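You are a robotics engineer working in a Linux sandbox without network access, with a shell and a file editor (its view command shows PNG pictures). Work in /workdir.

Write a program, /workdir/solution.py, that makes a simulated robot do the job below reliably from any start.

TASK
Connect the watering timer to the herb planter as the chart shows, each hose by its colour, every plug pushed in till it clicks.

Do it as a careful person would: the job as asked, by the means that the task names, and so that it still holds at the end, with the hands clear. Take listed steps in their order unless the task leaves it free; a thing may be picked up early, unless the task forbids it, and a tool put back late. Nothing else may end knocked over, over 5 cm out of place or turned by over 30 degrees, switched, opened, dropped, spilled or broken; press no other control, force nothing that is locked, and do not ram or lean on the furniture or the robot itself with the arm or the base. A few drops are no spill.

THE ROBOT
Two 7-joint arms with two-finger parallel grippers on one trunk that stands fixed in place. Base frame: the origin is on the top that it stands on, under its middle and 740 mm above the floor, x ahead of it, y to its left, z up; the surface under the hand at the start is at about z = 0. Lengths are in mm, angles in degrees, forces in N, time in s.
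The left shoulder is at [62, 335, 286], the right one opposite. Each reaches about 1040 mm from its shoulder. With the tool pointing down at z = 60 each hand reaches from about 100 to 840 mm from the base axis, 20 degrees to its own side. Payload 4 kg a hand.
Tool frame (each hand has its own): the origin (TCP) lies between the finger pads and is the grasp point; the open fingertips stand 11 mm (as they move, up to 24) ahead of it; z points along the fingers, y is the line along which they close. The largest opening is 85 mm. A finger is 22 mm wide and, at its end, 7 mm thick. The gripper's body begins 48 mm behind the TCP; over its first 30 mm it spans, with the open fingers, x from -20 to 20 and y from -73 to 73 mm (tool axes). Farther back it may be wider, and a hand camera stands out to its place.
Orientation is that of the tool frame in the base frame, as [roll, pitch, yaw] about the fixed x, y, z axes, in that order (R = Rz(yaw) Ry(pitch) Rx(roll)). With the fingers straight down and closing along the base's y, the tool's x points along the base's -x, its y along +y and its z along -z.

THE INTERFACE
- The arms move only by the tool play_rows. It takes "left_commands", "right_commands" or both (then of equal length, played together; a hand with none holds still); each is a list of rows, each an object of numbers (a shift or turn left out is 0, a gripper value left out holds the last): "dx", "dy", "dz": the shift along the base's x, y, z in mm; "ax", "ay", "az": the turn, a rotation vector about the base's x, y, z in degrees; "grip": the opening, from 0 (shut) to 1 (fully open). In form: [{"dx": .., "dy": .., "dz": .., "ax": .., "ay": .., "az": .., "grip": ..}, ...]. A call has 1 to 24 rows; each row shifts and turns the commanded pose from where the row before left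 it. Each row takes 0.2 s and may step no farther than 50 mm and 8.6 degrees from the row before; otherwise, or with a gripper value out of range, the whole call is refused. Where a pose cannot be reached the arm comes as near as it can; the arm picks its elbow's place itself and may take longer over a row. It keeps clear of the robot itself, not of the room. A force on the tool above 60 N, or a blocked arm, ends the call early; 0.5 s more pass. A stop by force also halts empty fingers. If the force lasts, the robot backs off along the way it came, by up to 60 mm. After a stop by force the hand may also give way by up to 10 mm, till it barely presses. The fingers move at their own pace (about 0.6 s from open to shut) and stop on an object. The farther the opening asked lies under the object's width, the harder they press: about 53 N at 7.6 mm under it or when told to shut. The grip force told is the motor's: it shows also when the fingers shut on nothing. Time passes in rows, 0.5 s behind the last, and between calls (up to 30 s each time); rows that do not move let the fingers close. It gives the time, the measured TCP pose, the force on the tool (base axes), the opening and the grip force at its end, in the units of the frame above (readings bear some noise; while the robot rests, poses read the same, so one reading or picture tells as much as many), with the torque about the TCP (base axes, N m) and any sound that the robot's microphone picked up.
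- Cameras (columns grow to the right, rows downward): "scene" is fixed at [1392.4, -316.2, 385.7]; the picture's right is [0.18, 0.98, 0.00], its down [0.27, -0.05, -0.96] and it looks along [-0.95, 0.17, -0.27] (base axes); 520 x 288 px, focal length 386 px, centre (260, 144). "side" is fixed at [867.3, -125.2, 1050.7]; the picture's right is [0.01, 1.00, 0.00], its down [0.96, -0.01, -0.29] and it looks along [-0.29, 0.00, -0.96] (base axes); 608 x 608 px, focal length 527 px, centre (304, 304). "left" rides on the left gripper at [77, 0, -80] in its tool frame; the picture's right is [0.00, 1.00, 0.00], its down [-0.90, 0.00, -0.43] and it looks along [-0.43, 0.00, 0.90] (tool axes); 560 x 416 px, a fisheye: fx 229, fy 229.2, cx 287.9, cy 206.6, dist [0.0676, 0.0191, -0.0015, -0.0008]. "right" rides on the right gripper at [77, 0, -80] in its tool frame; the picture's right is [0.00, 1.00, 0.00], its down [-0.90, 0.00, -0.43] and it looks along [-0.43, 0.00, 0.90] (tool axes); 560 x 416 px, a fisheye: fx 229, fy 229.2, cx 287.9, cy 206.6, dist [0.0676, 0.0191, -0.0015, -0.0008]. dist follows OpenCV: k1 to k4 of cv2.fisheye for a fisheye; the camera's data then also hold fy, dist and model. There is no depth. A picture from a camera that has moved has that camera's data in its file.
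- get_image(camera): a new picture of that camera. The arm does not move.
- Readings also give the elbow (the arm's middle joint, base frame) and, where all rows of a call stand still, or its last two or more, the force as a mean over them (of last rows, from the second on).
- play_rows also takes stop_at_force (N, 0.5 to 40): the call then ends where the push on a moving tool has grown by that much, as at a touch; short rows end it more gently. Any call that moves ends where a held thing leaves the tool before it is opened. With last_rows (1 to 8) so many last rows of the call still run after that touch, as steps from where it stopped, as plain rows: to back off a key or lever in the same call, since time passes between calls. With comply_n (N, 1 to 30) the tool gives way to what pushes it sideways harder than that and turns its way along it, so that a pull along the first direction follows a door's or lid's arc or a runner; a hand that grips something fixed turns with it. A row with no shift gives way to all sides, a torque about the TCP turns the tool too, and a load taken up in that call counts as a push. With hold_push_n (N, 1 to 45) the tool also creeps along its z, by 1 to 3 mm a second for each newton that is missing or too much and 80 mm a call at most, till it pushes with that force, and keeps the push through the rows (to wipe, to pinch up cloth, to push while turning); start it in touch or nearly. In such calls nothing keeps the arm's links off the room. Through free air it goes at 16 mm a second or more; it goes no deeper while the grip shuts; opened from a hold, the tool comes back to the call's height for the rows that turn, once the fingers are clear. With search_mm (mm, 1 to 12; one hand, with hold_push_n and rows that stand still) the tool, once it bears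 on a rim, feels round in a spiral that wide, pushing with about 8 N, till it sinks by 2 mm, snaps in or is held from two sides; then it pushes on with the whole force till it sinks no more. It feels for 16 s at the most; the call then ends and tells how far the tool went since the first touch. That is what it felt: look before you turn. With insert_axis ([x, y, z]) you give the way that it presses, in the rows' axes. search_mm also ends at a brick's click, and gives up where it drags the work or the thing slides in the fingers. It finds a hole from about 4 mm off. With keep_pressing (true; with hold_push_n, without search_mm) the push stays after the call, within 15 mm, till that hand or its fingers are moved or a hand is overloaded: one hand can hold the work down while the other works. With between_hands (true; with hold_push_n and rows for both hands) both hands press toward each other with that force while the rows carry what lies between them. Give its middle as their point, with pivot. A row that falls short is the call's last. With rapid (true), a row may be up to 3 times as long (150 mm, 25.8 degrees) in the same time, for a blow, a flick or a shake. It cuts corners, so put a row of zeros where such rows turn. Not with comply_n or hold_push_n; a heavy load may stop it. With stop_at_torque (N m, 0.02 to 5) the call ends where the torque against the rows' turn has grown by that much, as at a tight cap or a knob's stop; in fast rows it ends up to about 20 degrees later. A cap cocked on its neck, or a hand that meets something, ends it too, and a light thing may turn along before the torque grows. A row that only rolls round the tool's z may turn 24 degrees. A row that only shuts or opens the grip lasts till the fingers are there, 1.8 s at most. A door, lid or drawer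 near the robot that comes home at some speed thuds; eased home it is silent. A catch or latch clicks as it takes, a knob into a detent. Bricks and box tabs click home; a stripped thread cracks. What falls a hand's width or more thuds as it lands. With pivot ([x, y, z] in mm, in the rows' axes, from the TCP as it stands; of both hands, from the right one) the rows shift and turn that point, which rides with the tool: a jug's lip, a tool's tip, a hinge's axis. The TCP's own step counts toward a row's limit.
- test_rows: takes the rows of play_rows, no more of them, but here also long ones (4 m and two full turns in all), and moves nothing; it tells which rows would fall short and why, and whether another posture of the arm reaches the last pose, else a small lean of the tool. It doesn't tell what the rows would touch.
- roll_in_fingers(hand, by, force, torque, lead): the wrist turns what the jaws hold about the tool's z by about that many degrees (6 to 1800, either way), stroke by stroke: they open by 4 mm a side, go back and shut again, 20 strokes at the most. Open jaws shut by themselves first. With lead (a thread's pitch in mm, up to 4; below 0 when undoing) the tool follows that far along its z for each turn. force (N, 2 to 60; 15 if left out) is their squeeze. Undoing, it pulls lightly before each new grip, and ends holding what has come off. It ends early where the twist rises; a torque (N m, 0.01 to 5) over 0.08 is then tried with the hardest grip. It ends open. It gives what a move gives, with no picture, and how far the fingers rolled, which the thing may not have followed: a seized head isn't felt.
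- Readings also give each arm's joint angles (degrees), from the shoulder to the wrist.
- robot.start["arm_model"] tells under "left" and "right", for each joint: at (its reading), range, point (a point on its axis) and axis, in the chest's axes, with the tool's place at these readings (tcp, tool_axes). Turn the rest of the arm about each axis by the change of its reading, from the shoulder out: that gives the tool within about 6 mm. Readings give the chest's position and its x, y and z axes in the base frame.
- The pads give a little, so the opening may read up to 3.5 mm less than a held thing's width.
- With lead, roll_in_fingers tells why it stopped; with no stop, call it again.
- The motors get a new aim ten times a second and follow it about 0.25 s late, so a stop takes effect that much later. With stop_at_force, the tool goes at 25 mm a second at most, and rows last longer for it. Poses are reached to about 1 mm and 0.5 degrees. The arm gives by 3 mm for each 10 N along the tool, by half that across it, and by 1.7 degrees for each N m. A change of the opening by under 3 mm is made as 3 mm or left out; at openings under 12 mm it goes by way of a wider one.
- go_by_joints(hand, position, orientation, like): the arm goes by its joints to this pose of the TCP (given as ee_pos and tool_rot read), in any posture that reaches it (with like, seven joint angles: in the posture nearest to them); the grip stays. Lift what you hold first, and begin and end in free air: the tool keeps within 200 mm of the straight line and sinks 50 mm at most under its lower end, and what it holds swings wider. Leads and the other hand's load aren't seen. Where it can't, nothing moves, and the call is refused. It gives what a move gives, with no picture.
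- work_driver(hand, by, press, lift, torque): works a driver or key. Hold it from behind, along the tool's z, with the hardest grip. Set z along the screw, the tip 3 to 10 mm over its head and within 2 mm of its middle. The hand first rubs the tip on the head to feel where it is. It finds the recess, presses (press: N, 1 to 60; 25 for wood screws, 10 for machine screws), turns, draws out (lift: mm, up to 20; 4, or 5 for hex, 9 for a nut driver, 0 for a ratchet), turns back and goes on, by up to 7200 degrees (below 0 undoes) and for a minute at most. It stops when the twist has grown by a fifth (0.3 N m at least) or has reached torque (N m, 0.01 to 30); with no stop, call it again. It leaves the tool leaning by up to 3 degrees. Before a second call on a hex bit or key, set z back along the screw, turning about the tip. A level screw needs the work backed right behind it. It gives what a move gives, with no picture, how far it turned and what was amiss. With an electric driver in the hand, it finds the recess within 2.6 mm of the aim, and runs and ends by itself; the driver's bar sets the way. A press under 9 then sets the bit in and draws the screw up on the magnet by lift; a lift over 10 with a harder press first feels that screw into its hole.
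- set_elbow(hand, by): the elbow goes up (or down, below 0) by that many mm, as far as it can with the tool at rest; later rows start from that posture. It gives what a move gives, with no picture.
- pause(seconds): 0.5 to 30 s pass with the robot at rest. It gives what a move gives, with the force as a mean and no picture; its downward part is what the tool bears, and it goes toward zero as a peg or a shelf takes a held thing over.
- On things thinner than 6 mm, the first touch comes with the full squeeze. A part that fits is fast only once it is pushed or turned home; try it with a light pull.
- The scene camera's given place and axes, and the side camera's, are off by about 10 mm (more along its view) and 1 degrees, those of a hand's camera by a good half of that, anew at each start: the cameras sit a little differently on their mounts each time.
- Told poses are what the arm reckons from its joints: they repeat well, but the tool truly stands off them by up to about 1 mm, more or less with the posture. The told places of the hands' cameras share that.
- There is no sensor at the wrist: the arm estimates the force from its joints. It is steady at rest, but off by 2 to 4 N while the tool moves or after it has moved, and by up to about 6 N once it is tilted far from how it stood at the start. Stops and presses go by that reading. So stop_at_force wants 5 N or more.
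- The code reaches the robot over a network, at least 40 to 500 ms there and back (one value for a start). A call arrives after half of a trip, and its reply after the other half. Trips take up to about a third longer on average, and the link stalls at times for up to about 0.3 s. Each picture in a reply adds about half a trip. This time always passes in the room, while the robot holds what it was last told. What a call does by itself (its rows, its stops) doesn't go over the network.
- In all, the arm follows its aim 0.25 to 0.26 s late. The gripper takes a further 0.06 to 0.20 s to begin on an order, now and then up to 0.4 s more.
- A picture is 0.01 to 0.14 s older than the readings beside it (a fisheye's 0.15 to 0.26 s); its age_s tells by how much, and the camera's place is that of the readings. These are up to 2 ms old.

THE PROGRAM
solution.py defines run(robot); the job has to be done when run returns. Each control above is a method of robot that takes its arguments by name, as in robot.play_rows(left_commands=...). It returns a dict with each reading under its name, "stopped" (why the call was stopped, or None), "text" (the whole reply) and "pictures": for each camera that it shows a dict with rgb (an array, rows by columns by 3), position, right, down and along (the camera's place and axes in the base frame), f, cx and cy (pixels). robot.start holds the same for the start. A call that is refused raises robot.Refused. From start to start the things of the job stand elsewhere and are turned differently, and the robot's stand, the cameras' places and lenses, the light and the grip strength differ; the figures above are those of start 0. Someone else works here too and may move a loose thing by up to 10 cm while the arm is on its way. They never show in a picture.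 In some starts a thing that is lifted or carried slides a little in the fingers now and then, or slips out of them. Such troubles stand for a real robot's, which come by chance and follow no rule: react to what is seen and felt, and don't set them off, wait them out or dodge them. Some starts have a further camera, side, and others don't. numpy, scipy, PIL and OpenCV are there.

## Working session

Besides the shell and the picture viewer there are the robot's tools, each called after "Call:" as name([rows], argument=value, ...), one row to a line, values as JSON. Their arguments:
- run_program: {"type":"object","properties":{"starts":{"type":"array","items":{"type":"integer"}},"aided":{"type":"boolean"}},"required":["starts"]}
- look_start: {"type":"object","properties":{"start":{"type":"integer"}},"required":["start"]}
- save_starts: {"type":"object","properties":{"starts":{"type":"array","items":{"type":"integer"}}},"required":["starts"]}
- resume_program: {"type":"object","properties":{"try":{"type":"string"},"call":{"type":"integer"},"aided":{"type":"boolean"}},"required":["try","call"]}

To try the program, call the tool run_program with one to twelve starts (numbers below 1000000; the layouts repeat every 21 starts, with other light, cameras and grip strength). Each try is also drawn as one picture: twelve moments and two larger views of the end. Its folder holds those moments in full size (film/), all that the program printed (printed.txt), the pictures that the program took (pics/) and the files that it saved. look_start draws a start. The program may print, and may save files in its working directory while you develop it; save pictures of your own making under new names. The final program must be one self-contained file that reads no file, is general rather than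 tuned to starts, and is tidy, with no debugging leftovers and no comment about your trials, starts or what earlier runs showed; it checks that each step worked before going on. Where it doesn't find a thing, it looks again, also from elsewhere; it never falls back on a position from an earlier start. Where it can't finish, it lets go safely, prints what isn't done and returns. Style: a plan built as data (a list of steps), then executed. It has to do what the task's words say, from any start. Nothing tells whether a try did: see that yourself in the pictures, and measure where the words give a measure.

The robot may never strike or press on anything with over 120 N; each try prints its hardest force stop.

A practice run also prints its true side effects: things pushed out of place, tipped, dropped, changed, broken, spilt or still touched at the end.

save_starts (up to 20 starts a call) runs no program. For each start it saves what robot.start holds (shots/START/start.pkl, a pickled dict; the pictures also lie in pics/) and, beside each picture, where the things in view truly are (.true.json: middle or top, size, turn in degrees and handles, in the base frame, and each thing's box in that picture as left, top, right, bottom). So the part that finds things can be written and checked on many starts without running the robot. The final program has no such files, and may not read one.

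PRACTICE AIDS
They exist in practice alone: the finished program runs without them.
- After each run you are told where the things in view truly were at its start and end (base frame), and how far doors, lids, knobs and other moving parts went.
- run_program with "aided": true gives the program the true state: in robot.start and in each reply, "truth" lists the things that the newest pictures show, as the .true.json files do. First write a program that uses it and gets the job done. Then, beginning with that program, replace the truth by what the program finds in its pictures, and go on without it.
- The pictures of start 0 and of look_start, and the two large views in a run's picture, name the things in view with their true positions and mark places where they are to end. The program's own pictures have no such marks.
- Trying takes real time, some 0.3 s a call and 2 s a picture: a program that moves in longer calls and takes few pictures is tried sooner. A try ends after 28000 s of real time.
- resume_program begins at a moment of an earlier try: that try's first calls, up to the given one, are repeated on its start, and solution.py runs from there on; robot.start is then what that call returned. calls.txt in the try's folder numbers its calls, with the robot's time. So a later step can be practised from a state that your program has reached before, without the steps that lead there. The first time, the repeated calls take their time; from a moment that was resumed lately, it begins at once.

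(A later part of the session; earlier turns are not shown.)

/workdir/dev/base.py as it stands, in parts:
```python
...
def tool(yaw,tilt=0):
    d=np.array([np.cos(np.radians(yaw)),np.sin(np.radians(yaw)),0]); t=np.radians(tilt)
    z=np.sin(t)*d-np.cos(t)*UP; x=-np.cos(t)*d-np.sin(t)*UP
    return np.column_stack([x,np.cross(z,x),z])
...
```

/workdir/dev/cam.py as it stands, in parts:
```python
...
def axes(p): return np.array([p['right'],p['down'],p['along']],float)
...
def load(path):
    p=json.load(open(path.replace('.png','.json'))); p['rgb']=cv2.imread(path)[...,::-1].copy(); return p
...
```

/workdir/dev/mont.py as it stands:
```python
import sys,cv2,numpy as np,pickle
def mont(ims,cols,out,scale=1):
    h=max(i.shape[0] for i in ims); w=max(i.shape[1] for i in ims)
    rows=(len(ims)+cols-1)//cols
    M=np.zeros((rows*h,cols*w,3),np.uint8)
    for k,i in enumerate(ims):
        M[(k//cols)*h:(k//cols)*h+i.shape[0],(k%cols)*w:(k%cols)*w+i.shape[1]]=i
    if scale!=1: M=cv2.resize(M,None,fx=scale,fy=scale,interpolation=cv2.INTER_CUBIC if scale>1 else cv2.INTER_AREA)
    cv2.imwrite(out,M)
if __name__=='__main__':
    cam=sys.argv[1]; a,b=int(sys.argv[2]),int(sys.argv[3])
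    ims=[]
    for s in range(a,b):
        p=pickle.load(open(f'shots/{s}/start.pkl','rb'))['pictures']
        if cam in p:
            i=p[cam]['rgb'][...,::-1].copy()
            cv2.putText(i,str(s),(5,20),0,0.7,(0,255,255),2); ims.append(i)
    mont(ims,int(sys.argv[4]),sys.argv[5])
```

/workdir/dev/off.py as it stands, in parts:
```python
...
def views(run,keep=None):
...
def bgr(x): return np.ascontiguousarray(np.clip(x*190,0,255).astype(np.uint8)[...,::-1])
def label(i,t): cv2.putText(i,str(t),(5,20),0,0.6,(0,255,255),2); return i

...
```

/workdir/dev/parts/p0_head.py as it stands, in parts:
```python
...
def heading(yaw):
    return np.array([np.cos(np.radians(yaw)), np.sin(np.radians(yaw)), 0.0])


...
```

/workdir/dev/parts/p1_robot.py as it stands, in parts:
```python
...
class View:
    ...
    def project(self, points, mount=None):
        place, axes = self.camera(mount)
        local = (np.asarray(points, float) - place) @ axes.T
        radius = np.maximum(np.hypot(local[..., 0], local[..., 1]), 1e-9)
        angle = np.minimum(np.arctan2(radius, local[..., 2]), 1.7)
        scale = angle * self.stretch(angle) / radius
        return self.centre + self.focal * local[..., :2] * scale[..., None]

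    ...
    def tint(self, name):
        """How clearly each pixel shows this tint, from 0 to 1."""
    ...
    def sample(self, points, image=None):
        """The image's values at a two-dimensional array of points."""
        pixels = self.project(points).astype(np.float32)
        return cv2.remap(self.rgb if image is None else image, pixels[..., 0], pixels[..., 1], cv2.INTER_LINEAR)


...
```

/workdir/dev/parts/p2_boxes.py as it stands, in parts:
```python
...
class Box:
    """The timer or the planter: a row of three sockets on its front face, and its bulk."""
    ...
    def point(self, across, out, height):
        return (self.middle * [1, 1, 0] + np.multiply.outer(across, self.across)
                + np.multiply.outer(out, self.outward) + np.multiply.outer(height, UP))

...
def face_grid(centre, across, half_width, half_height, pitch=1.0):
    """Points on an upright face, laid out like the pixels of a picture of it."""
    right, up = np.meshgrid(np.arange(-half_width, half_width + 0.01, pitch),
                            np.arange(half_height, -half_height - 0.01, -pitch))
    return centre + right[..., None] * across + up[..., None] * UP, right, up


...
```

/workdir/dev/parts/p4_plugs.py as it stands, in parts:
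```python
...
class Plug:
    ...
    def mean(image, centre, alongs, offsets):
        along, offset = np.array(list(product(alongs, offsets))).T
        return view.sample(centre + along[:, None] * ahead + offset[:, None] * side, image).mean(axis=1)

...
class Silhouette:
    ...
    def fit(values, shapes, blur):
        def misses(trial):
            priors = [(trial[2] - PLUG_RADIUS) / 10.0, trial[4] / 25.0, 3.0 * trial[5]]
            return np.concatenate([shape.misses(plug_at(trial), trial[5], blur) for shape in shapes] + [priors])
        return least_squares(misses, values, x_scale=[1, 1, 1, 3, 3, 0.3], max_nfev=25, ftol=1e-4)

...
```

View /workdir/dev/a.png

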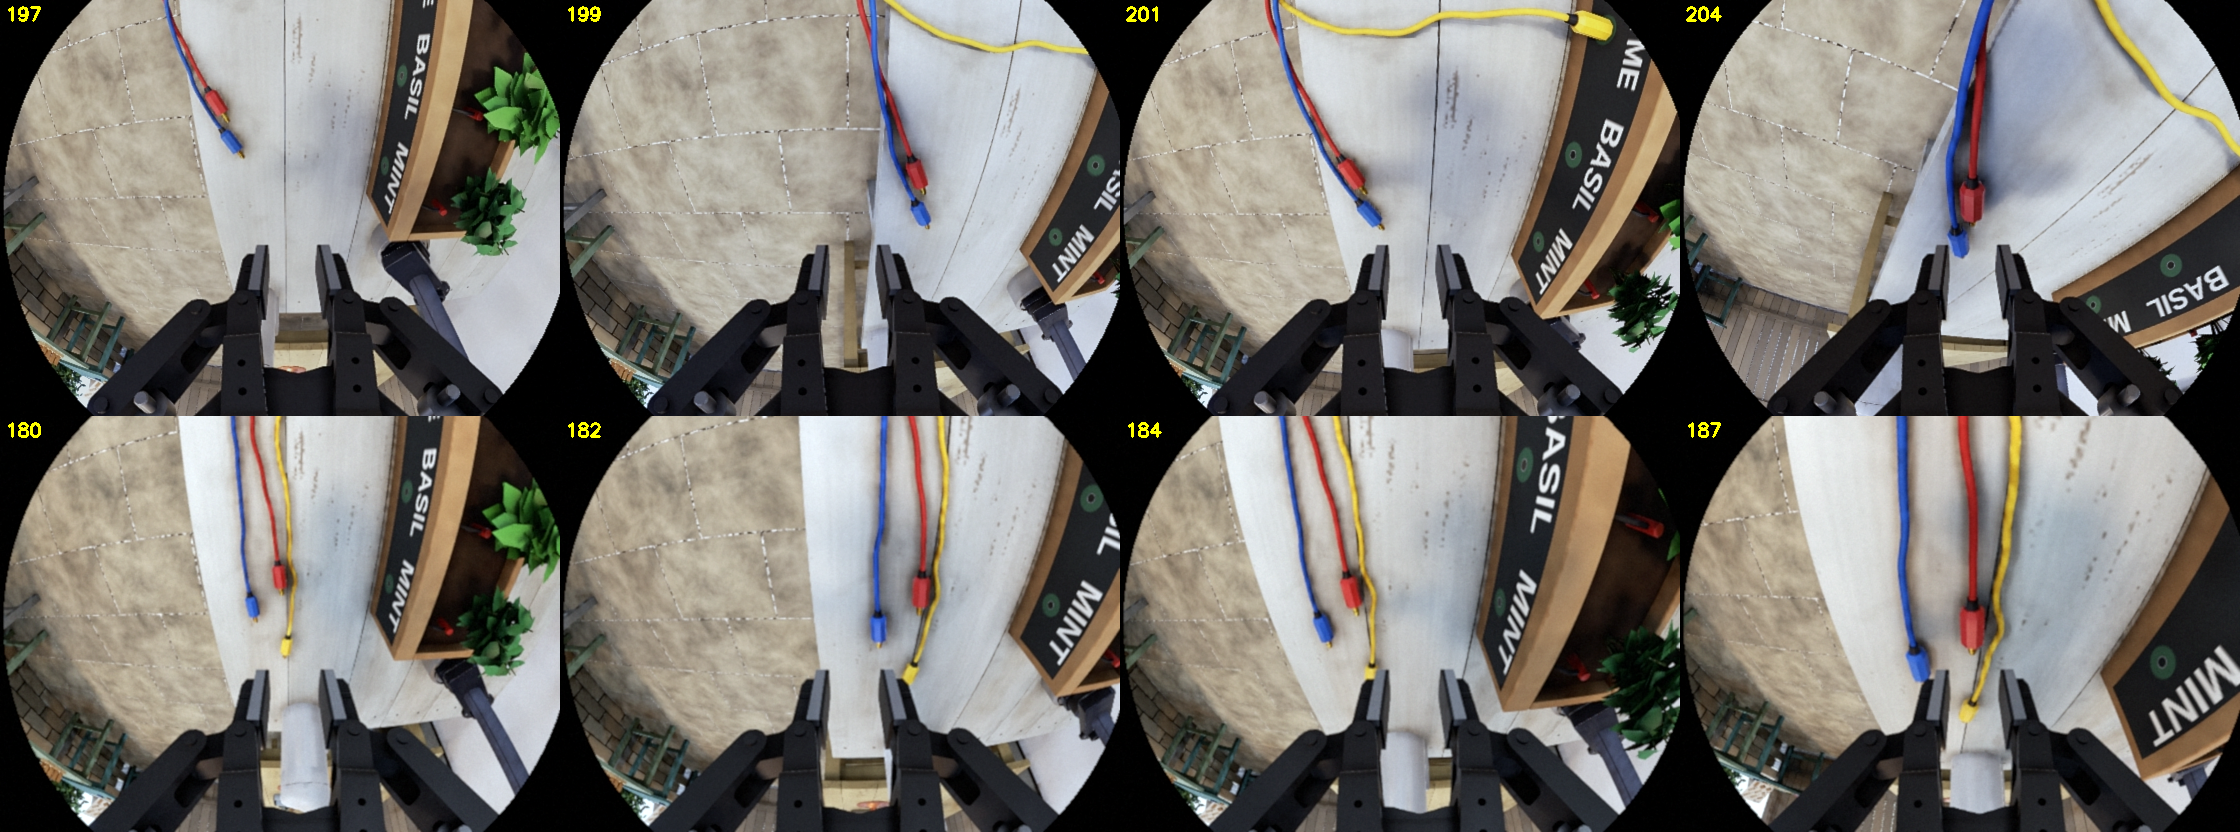

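View /workdir/runs/013_start1/film.png

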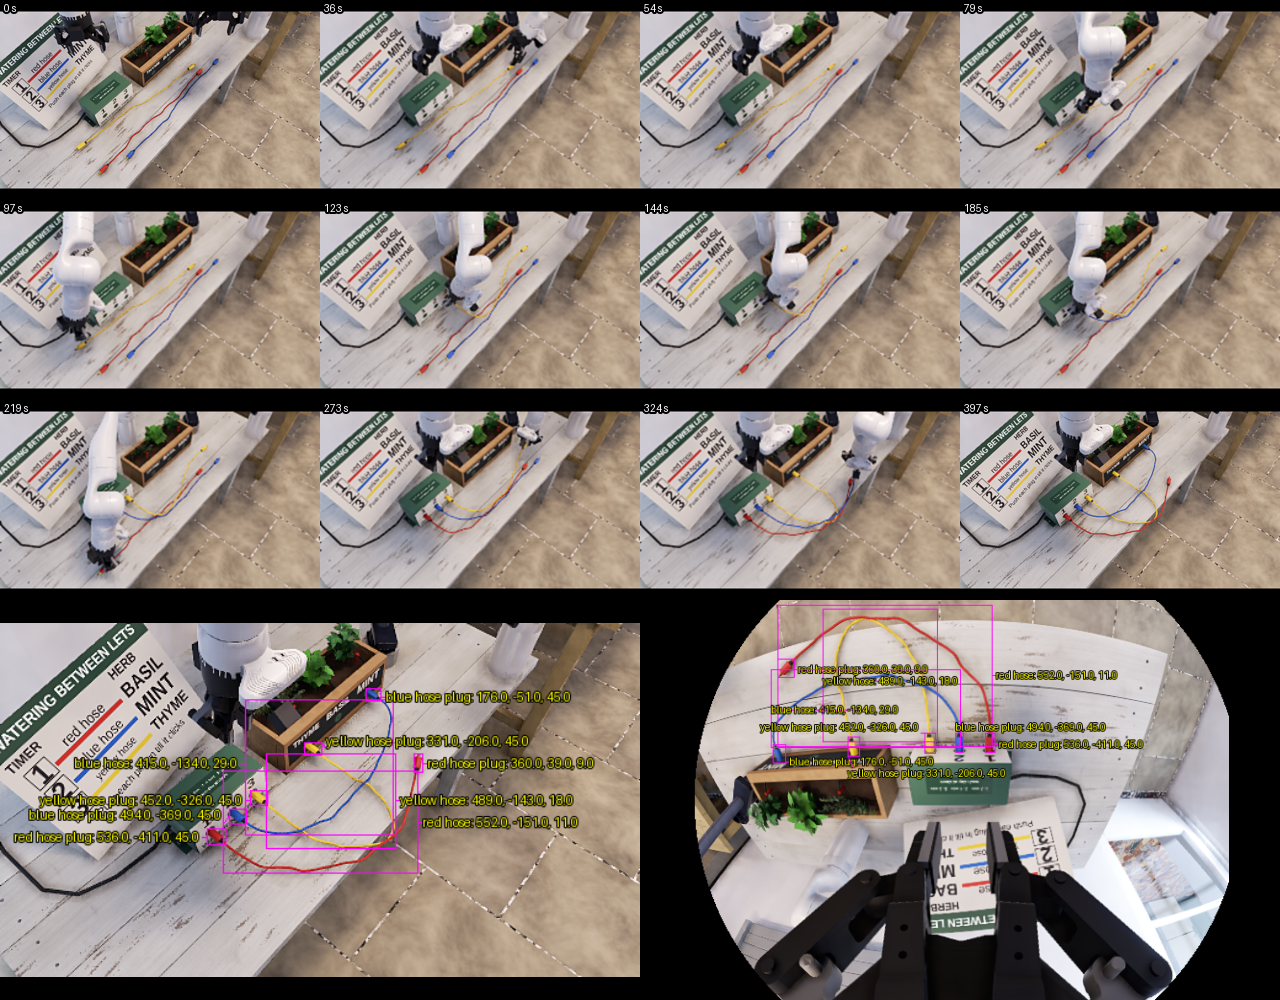

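```bash
cd /workdir; cat dev/tab.py; ls shots | wc -l; python - <<'E'
import json,glob,numpy as np
np.set_printoptions(suppress=True,linewidth=220,precision=0)
for s in range(21):
    T={}
    for f in glob.glob(f'shots/{s}/pics/*.true.json')+glob.glob(f'shots/{s+21}/pics/*.true.json'):
        d=json.load(open(f)); d=d if isinstance(d,list) else d.get('things',d)
        if f.startswith(f'shots/{s}/'):
          for t in d: T[(t['name'],tuple(t.get('centre',t.get('top',[]))))]=t
    if s==0: print(list(T.values()))
E
```

```text
import json,pickle,glob,numpy as np
for s in range(40):
    st=pickle.load(open(f'shots/{s}/start.pkl','rb'))
    th={}
    for f in glob.glob(f'shots/{s}/pics/*.true.json'):
        for t in json.load(open(f))['things']:
            th[(t['name'],tuple(t['centre']))]=t
    print(s,list(st['pictures']),'L',st['left_ee_pos'],st['left_tool_rot'],'R',st['right_ee_pos'],st['right_tool_rot'],'chest',st['chest position'])
    print('    ',[(k[0].replace(' hose plug',''),[int(x) for x in k[1]],int(t.get('yaw',0)),t.get('tilt')) for k,t in th.items() if not k[0].endswith('hose')])
40
[{'name': 'red hose', 'centre': [571.0, -129.0, 3.0], 'corners': [[378.0, 72.0, 8.0], [765.0, -330.0, 8.0], [765.0, -330.0, 8.0], [378.0, 72.0, 8.0]], 'top_z': 8.0, 'box': [143, 151, 281, 300]}, {'name': 'red hose plug', 'centre': [784.0, -350.0, 8.0], 'size': [16.0, 16.0, 45.0], 'yaw': -136.0, 'tilt': 90, 'foot_top_z': [0.0, 16.0], 'box': [139, 288, 149, 298]}, {'name': 'red hose plug', 'centre': [359.0, 92.0, 8.0], 'size': [16.0, 16.0, 45.0], 'yaw': -136.0, 'tilt': 90, 'foot_top_z': [0.0, 16.0], 'box': [279, 132, 302, 154]}, {'name': 'blue hose', 'centre': [527.0, -3.0, 3.0], 'corners': [[319.0, 183.0, 8.0], [319.0, 183.0, 8.0], [735.0, -189.0, 8.0], [735.0, -189.0, 8.0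]], 'top_z': 8.0, 'box': [211, 121, 343, 265]}, {'name': 'blue hose plug', 'centre': [755.0, -207.0, 8.0], 'size': [16.0, 16.0, 45.0], 'yaw': -132.0, 'tilt': 90, 'foot_top_z': [0.0, 16.0]}, {'name': 'blue hose plug', 'centre': [298.0, 202.0, 8.0], 'size': [16.0, 16.0, 45.0], 'yaw': -132.0, 'tilt': 90, 'foot_top_z': [0.0, 16.0], 'box': [339, 99, 364, 124]}, {'name': 'yellow hose', 'centre': [448.0, -53.0, 3.0], 'corners': [[270.0, 162.0, 8.0], [626.0, -267.0, 8.0], [626.0, -267.0, 8.0], [270.0, 162.0, 8.0]], 'top_z': 8.0, 'box': [150, 93, 335, 258]}, {'name': 'yellow hose plug', 'centre': [644.0, -289.0, 8.0], 'size': [16.0, 16.0, 45.0], 'yaw': -140.0, 'tilt': 90, 'foot_top_z': [0.0, 16.0], 'box': [140, 251, 152, 264]}, {'name': 'yellow hose plug', 'centre': [252.0, 183.0, 8.0], 'size': [16.0, 16.0, 45.0], 'yaw': -140.0, 'tilt': 90, 'foot_top_z': [0.0, 16.0], 'box': [329, 74, 356, 96]}, {'name': 'watering chart', 'centre': [397.0, -503.0, 133.0], 'size': [420.0, 193.0, 265.0], 'yaw': 140.0, 'tilt': 0, 'foot_top_z': [0.0, 265.0], 'box': [1, 59, 113, 277]}]
```

```bash
cd /workdir; python - <<'E'
import json,glob,numpy as np
out=np.array([1,1])/2**.5; ac=np.array([-1,1])/2**.5
for s in range(21):
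    T={}
    for f in glob.glob(f'shots/{s}/pics/*.true.json'):
        for t in json.load(open(f))['things']: T[(t['name'],tuple(t['centre']))]=t
    o=[]
    for c in ('red','blue','yellow'):
        P=sorted([(np.array(k[1][:2])@ac,np.array(k[1][:2])@out,k[1][2]) for k in T if k[0]==c+' hose plug'])
        o.append(c[0]+' '+' '.join('(%4.0f %3.0f%s)'%(a+609,b,'' if abs(z-8)<3 else ' z%d'%z) for a,b,z in P))
    ch=[t for k,t in T.items() if 'chart' in k[0]]
    print('%2d'%s,' | '.join(o), 'chart',np.round(np.array(ch[0]['centre'][:2])@out) if ch else None)
E
echo "face out = 80 / 130 / 180; timer across 0, planter across 340"
```

```text
 0 r (-193 307) ( 420 319) | b ( -71 387) ( 541 354) | y ( -51 251) ( 560 308) chart -75.0
 1 r (-212 223) ( 400 218) | b (-110 258) ( 503 242) | y (-208  88) ( 400 173) chart -202.0
 2 r ( -15 122) ( 593 196) | b ( -78 239) ( 533 288) | y (-184 261) ( 429 292) chart -233.0
 3 r (-182 310) ( 402 214) | b (-188 226) ( 419 292) | y ( -71 327) ( 526 206) chart -101.0
 4 r ( -17 216) ( 594 202) | b (-144 240) ( 459 175) | y ( -30 107) ( 583 145) chart -158.0
 5 r (-104 111) ( 494 232) | b ( -95 204) ( 499 291) | y (-148 283) ( 447 175) chart -185.0
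 6 r (-207 236) ( 405 197) | b (-108 270) ( 505 272) | y (-133 122) ( 478 158) chart -215.0
 7 r (-180 352) ( 422 335) | b ( -77 291) ( 531 367) | y ( -32 468 z-22) ( 513 293) chart -136.0
 8 r (-145 231) ( 456 122) | b ( -25 119) ( 568 208) | y (-161 115) ( 446 200) chart -167.0
 9 r ( -16 270) ( 538 122) | b (-170 238) ( 441 193) | y (-145 100) ( 458 148) chart -209.0
10 r ( -46 120) ( 553 213) | b (-158 109) ( 424 157) | y (-128 181) ( 477 113) chart -161.0
11 r ( -33 231) ( 545 103) | b (-191 276) ( 408 151) | y ( -81 143) ( 518 261) chart -232.0
12 r (-203 195) ( 406 118) | b (  26 190) ( 637 142) | y (-171 233) ( 441 180) chart -163.0
13 r (-172 251) ( 441 243) | b (-103 237) ( 506 296) | y ( -93 148) ( 520 161) chart -190.0
14 r (-176 173) ( 436 196) | b (-171 235) ( 439 296) | y (-191 134) ( 422 112) chart -223.0
15 r (-133 206) ( 475 126) | b (-233 288) ( 372 258) | y ( -56 144) ( 539 200) chart -211.0
16 r (-141 121) ( 462 127) | b (-104 269) ( 509 242) | y (-218 163) ( 391  97) chart -215.0
17 r ( -46 247) ( 565 281) | b (-224 249) ( 382 168) | y ( -45 165) ( 551 216) chart -163.0
18 r ( -25 142) ( 587 144) | b (-169 279) ( 444 260) | y ( -94 160) ( 518 192) chart -209.0
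19 r (  -4 144) ( 608  96) | b (-200 231) ( 375 139) | y (-135 170) ( 473 247) chart -170.0
20 r (-204 136) ( 403 222) | b (-139 228) ( 473 265) | y ( -61 173) ( 550 165) chart -165.0
face out = 80 / 130 / 180; timer across 0, planter across 340
```

```bash
cd /workdir/dev; cat > t13.py <<'E'
from off import *
import re
ims=[]
for run in ('013_start1','013_start21'):
    V=[v for v in views(run) if v.meta['tag'] in('shut','front')]
    for v in V:
        T=[t for t in v.meta['truth'] if t['name'].endswith('plug')]
        t=min(T,key=lambda t:np.linalg.norm(t['centre']-v.tcp))
        print(run,v.no,v.meta['tag'],t['name'],((t['centre']-v.tcp)@v.tool),t.get('tilt'),t.get('yaw'), 'tooltilt %.1f'%np.degrees(np.arcsin(-v.tool[2,0])))
        c=v.project(v.tcp+v.tool@[0,0,20]).round()
        im=bgr(cv2.getRectSubPix(v.rgb,(56,110),(float(c[0]),float(c[1]))))
        ims.append(label(cv2.resize(im,None,fx=4,fy=4,interpolation=cv2.INTER_CUBIC),v.no))
mont(ims,10,'a.png')
E
OMP_NUM_THREADS=1 python t13.py
```

```text
013_start1 58 shut yellow hose plug [-7.7 -0.2 24.3] 90 -143.0 tooltilt 21.9
013_start1 63 front yellow hose plug [-8.7 -0.5 24.2] 94 135.0 tooltilt 22.0
013_start1 101 shut blue hose plug [-9.2 -0.4 22.1] 90 -133.0 tooltilt 15.0
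013_start1 105 front blue hose plug [-8.8 -0.5 22.5] 90 135.0 tooltilt 14.9
013_start1 137 shut red hose plug [-8.6 -0.2 21.6] 90 -135.0 tooltilt 15.1
013_start1 141 front red hose plug [-9.5  0.3 21.4] 90 135.0 tooltilt 15.0
013_start1 172 shut yellow hose plug [-8.2  0.1 23. ] 90 -122.0 tooltilt 15.0
013_start1 177 front yellow hose plug [-8.4  0.8 23.2] 90 -45.0 tooltilt 15.5
013_start1 223 shut blue hose plug [-10.5  -0.9  20.6] 90 -104.0 tooltilt 14.7
013_start1 227 front blue hose plug [-9.4  0.8 20.9] 90 -46.0 tooltilt 14.8
013_start21 58 shut yellow hose plug [-10.2   0.2  22.2] 90 -141.0 tooltilt 14.9
013_start21 63 front yellow hose plug [-9.1  0.1 22. ] 90 135.0 tooltilt 15.1
013_start21 95 shut blue hose plug [-8.5  0.6 24.2] 90 -132.0 tooltilt 21.9
013_start21 99 front blue hose plug [-8.9  0.1 24.9] 90 135.0 tooltilt 22.1
013_start21 140 shut red hose plug [-7.4 -0.  26.6] 90 -136.0 tooltilt 29.9
013_start21 144 front red hose plug [-6.9 -0.  26.3] 92 134.0 tooltilt 31.5
013_start21 206 shut blue hose plug [-10.4   0.3  20.8] 90 -130.0 tooltilt 14.7
013_start21 210 front blue hose plug [-10.9   0.1  21.1] 90 -46.0 tooltilt 14.7
```

View /workdir/dev/a.png

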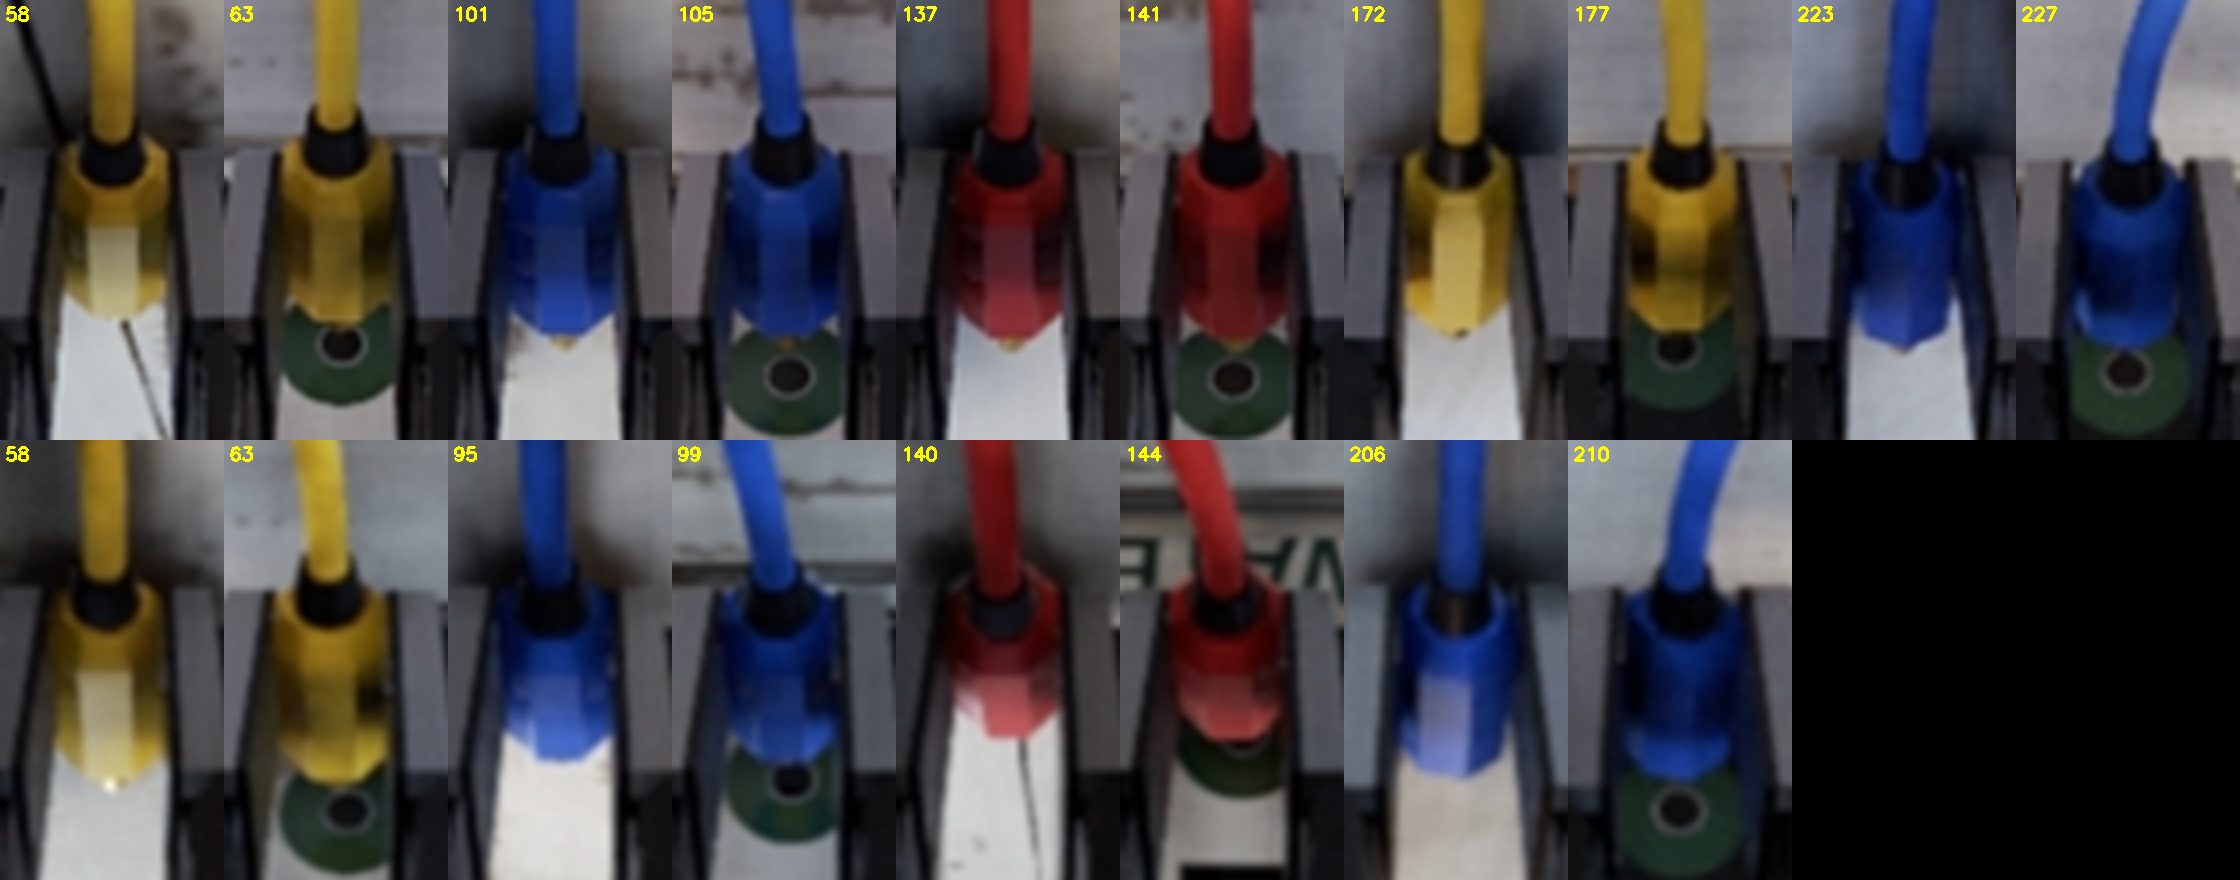

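```bash
cd /workdir/dev; cat > t14.py <<'E'
from off import *
ims=[]
for run in ('013_start1','013_start21'):
    V=views(run)
    ims+=[label(bgr(v.rgb),v.no) for v in V if v.meta['tag']=='chart']
    for h in ('right','left'):
        B=[v for v in V if v.meta['tag']=='box' and v.arm.name==h]
        ims.append(label(bgr(B[1].rgb),B[1].no))
mont(ims,4,'a.png')
E
OMP_NUM_THREADS=1 python t14.py
```

```text
(no output)
```

View /workdir/dev/a.png

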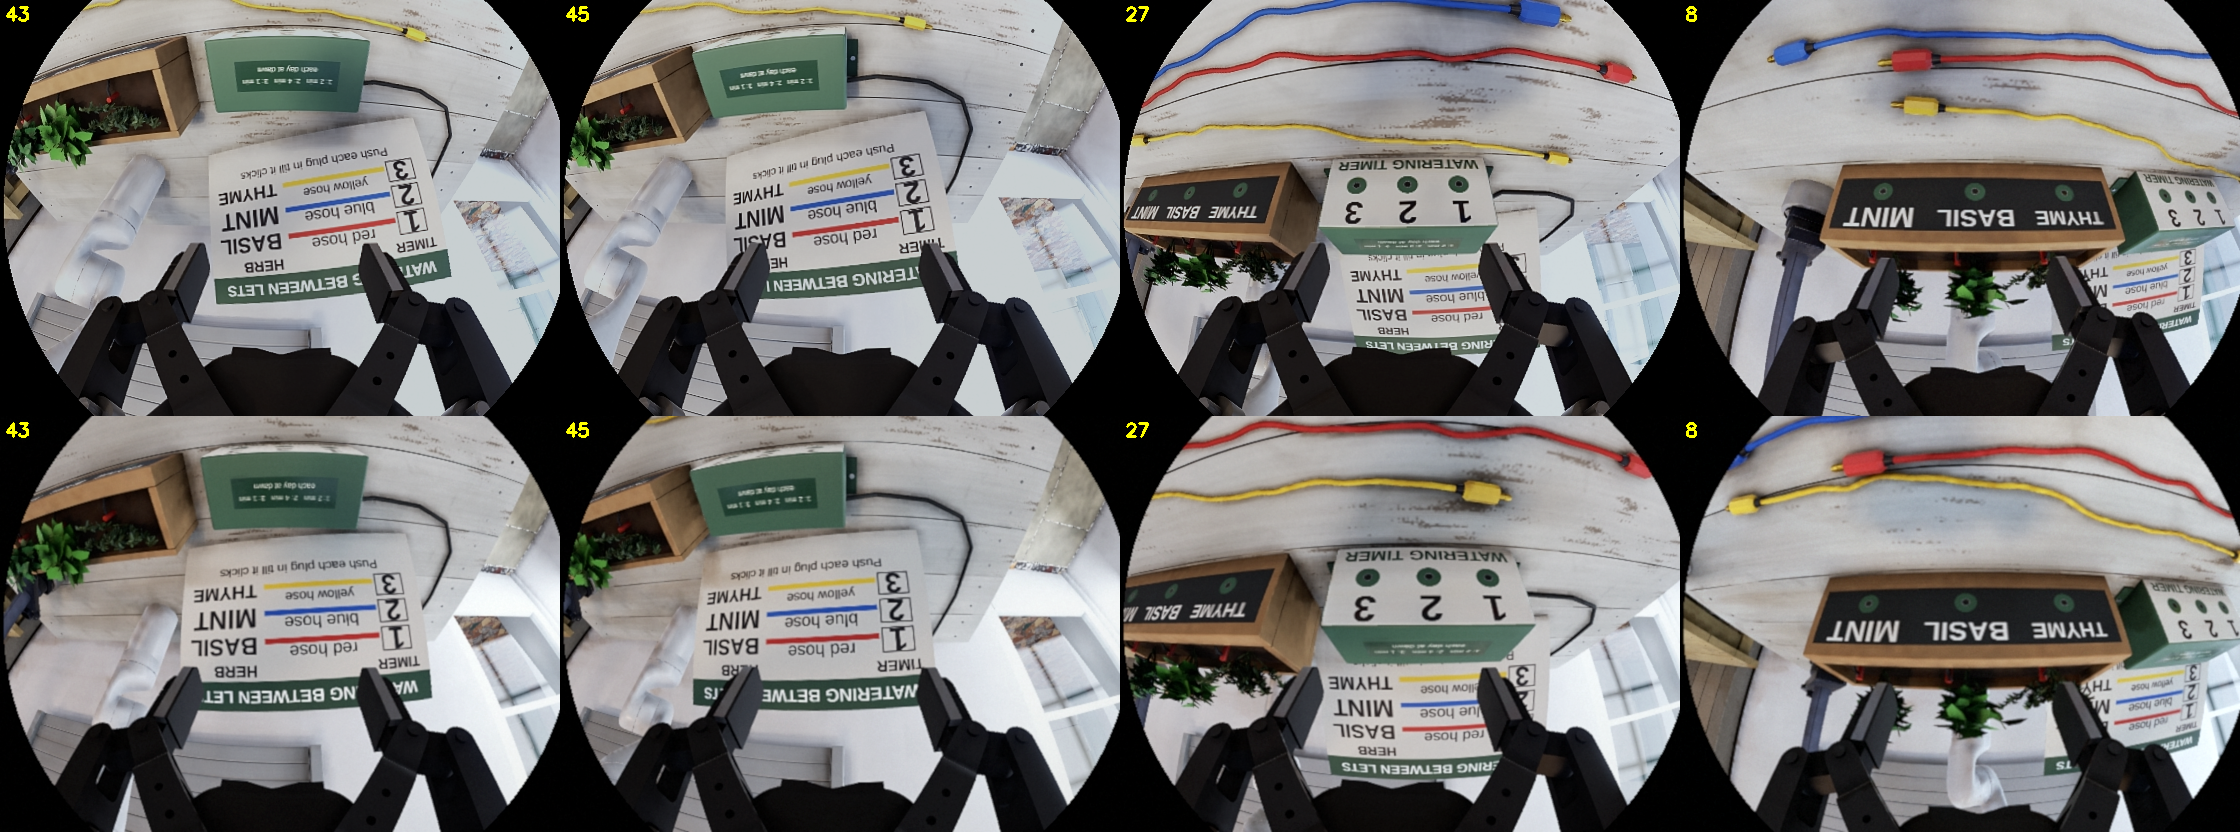

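```bash
cd /workdir/dev; cat > parts/p3_chart.py <<'E'
# ---------------------------------------------------------------- the chart

COLOURS = ("red", "blue", "yellow")
# Places on the chart, counted from the left end of its top bar.
BAR_LENGTH, BAR_PITCH = 170.0, 50.0


def find_bars(view, sheet):
    """The ends of the chart's three bars in a picture of the sheet, by colour from the top down."""
    def bars(colour):
        count, labels = cv2.connectedComponents((view.sample(sheet, view.tint(colour)) > 0.5).astype(np.uint8))
        for label in 1 + np.flatnonzero(np.bincount(labels.ravel())[1:] > 250):
            points = np.argwhere(labels == label)[:, ::-1].astype(float)
            middle = points.mean(axis=0)
            (width, length), axes = np.linalg.eigh(np.cov(points.T))
            along = axes[:, 1] * np.sign(axes[0, 1])
            if length > 50 * width and along[0] > 0.7:
                reach = np.percentile((points - middle) @ along, [0.5, 99.5])
                yield colour, middle + np.outer(reach, along)

    best = (2.5, None, None)
    for triple in product(*(list(bars(colour)) for colour in COLOURS)):
        colours, ends = zip(*sorted(triple, key=lambda bar: bar[1][:, 1].mean()))
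        ends, layout = np.vstack(ends), np.array([(x, y * BAR_PITCH) for y in range(3) for x in (0, BAR_LENGTH)])
        mapping = cv2.findHomography(layout, ends)[0]
        shape = np.linalg.norm(ends[4:] - ends[:2], axis=1) / np.linalg.norm(ends[1] - ends[0]) * BAR_LENGTH / (2 * BAR_PITCH)
        if mapping is not None and np.all(np.abs(np.log(shape + 1e-9)) < 0.4):
            miss = np.abs(cv2.perspectiveTransform(layout[None], mapping)[0] - ends).max()
            best = min(best, (miss, colours, mapping), key=lambda fit: fit[0])
    return best[1:]
E
sed -i '/^COLOURS = /d' parts/p4_plugs.py
cat > t15.py <<'E'
from off import *
ims=[]
for run,mid in (('013_start1',(487.8,-374.7,45)),('013_start21',(558.1,-303.8,45))):
    V=views(run)
    T=Box('timer',60,(198,100,100),np.array(mid),heading(45)); P=Box('p',110,0,np.array(mid)+[-240.4,240.4,0],heading(45))
    v=[v for v in V if v.meta['tag']=='chart'][0]
    a,u=np.meshgrid(np.arange(-350,351.),np.arange(250,-251.,-1))
    sheet=T.point(a,-270-0.55*u,130+0.83*u)
    ims.append(bgr(v.sample(sheet)))
    c,H=find_bars(v,sheet); print(c)
    S=np.array([[.5,0,-110],[0,.5,-60],[0,0,1]])
    ims.append(cv2.warpPerspective(ims[-1],H@S,(840,500),flags=cv2.WARP_INVERSE_MAP|cv2.INTER_CUBIC))
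    F=[]
    for h,b in (('right',T),('left',P)):
        v=[v for v in V if v.meta['tag']=='box' and v.arm.name==h][1]
        F.append(bgr(v.sample(face_grid(b.point(0,0,60),b.across,190,60,0.5)[0])))
    ims.append(np.vstack(F))
mont(ims,3,'a.png',0.8)
E
OMP_NUM_THREADS=1 python t15.py
```

```text
('red', 'blue', 'yellow')
('red', 'blue', 'yellow')
```

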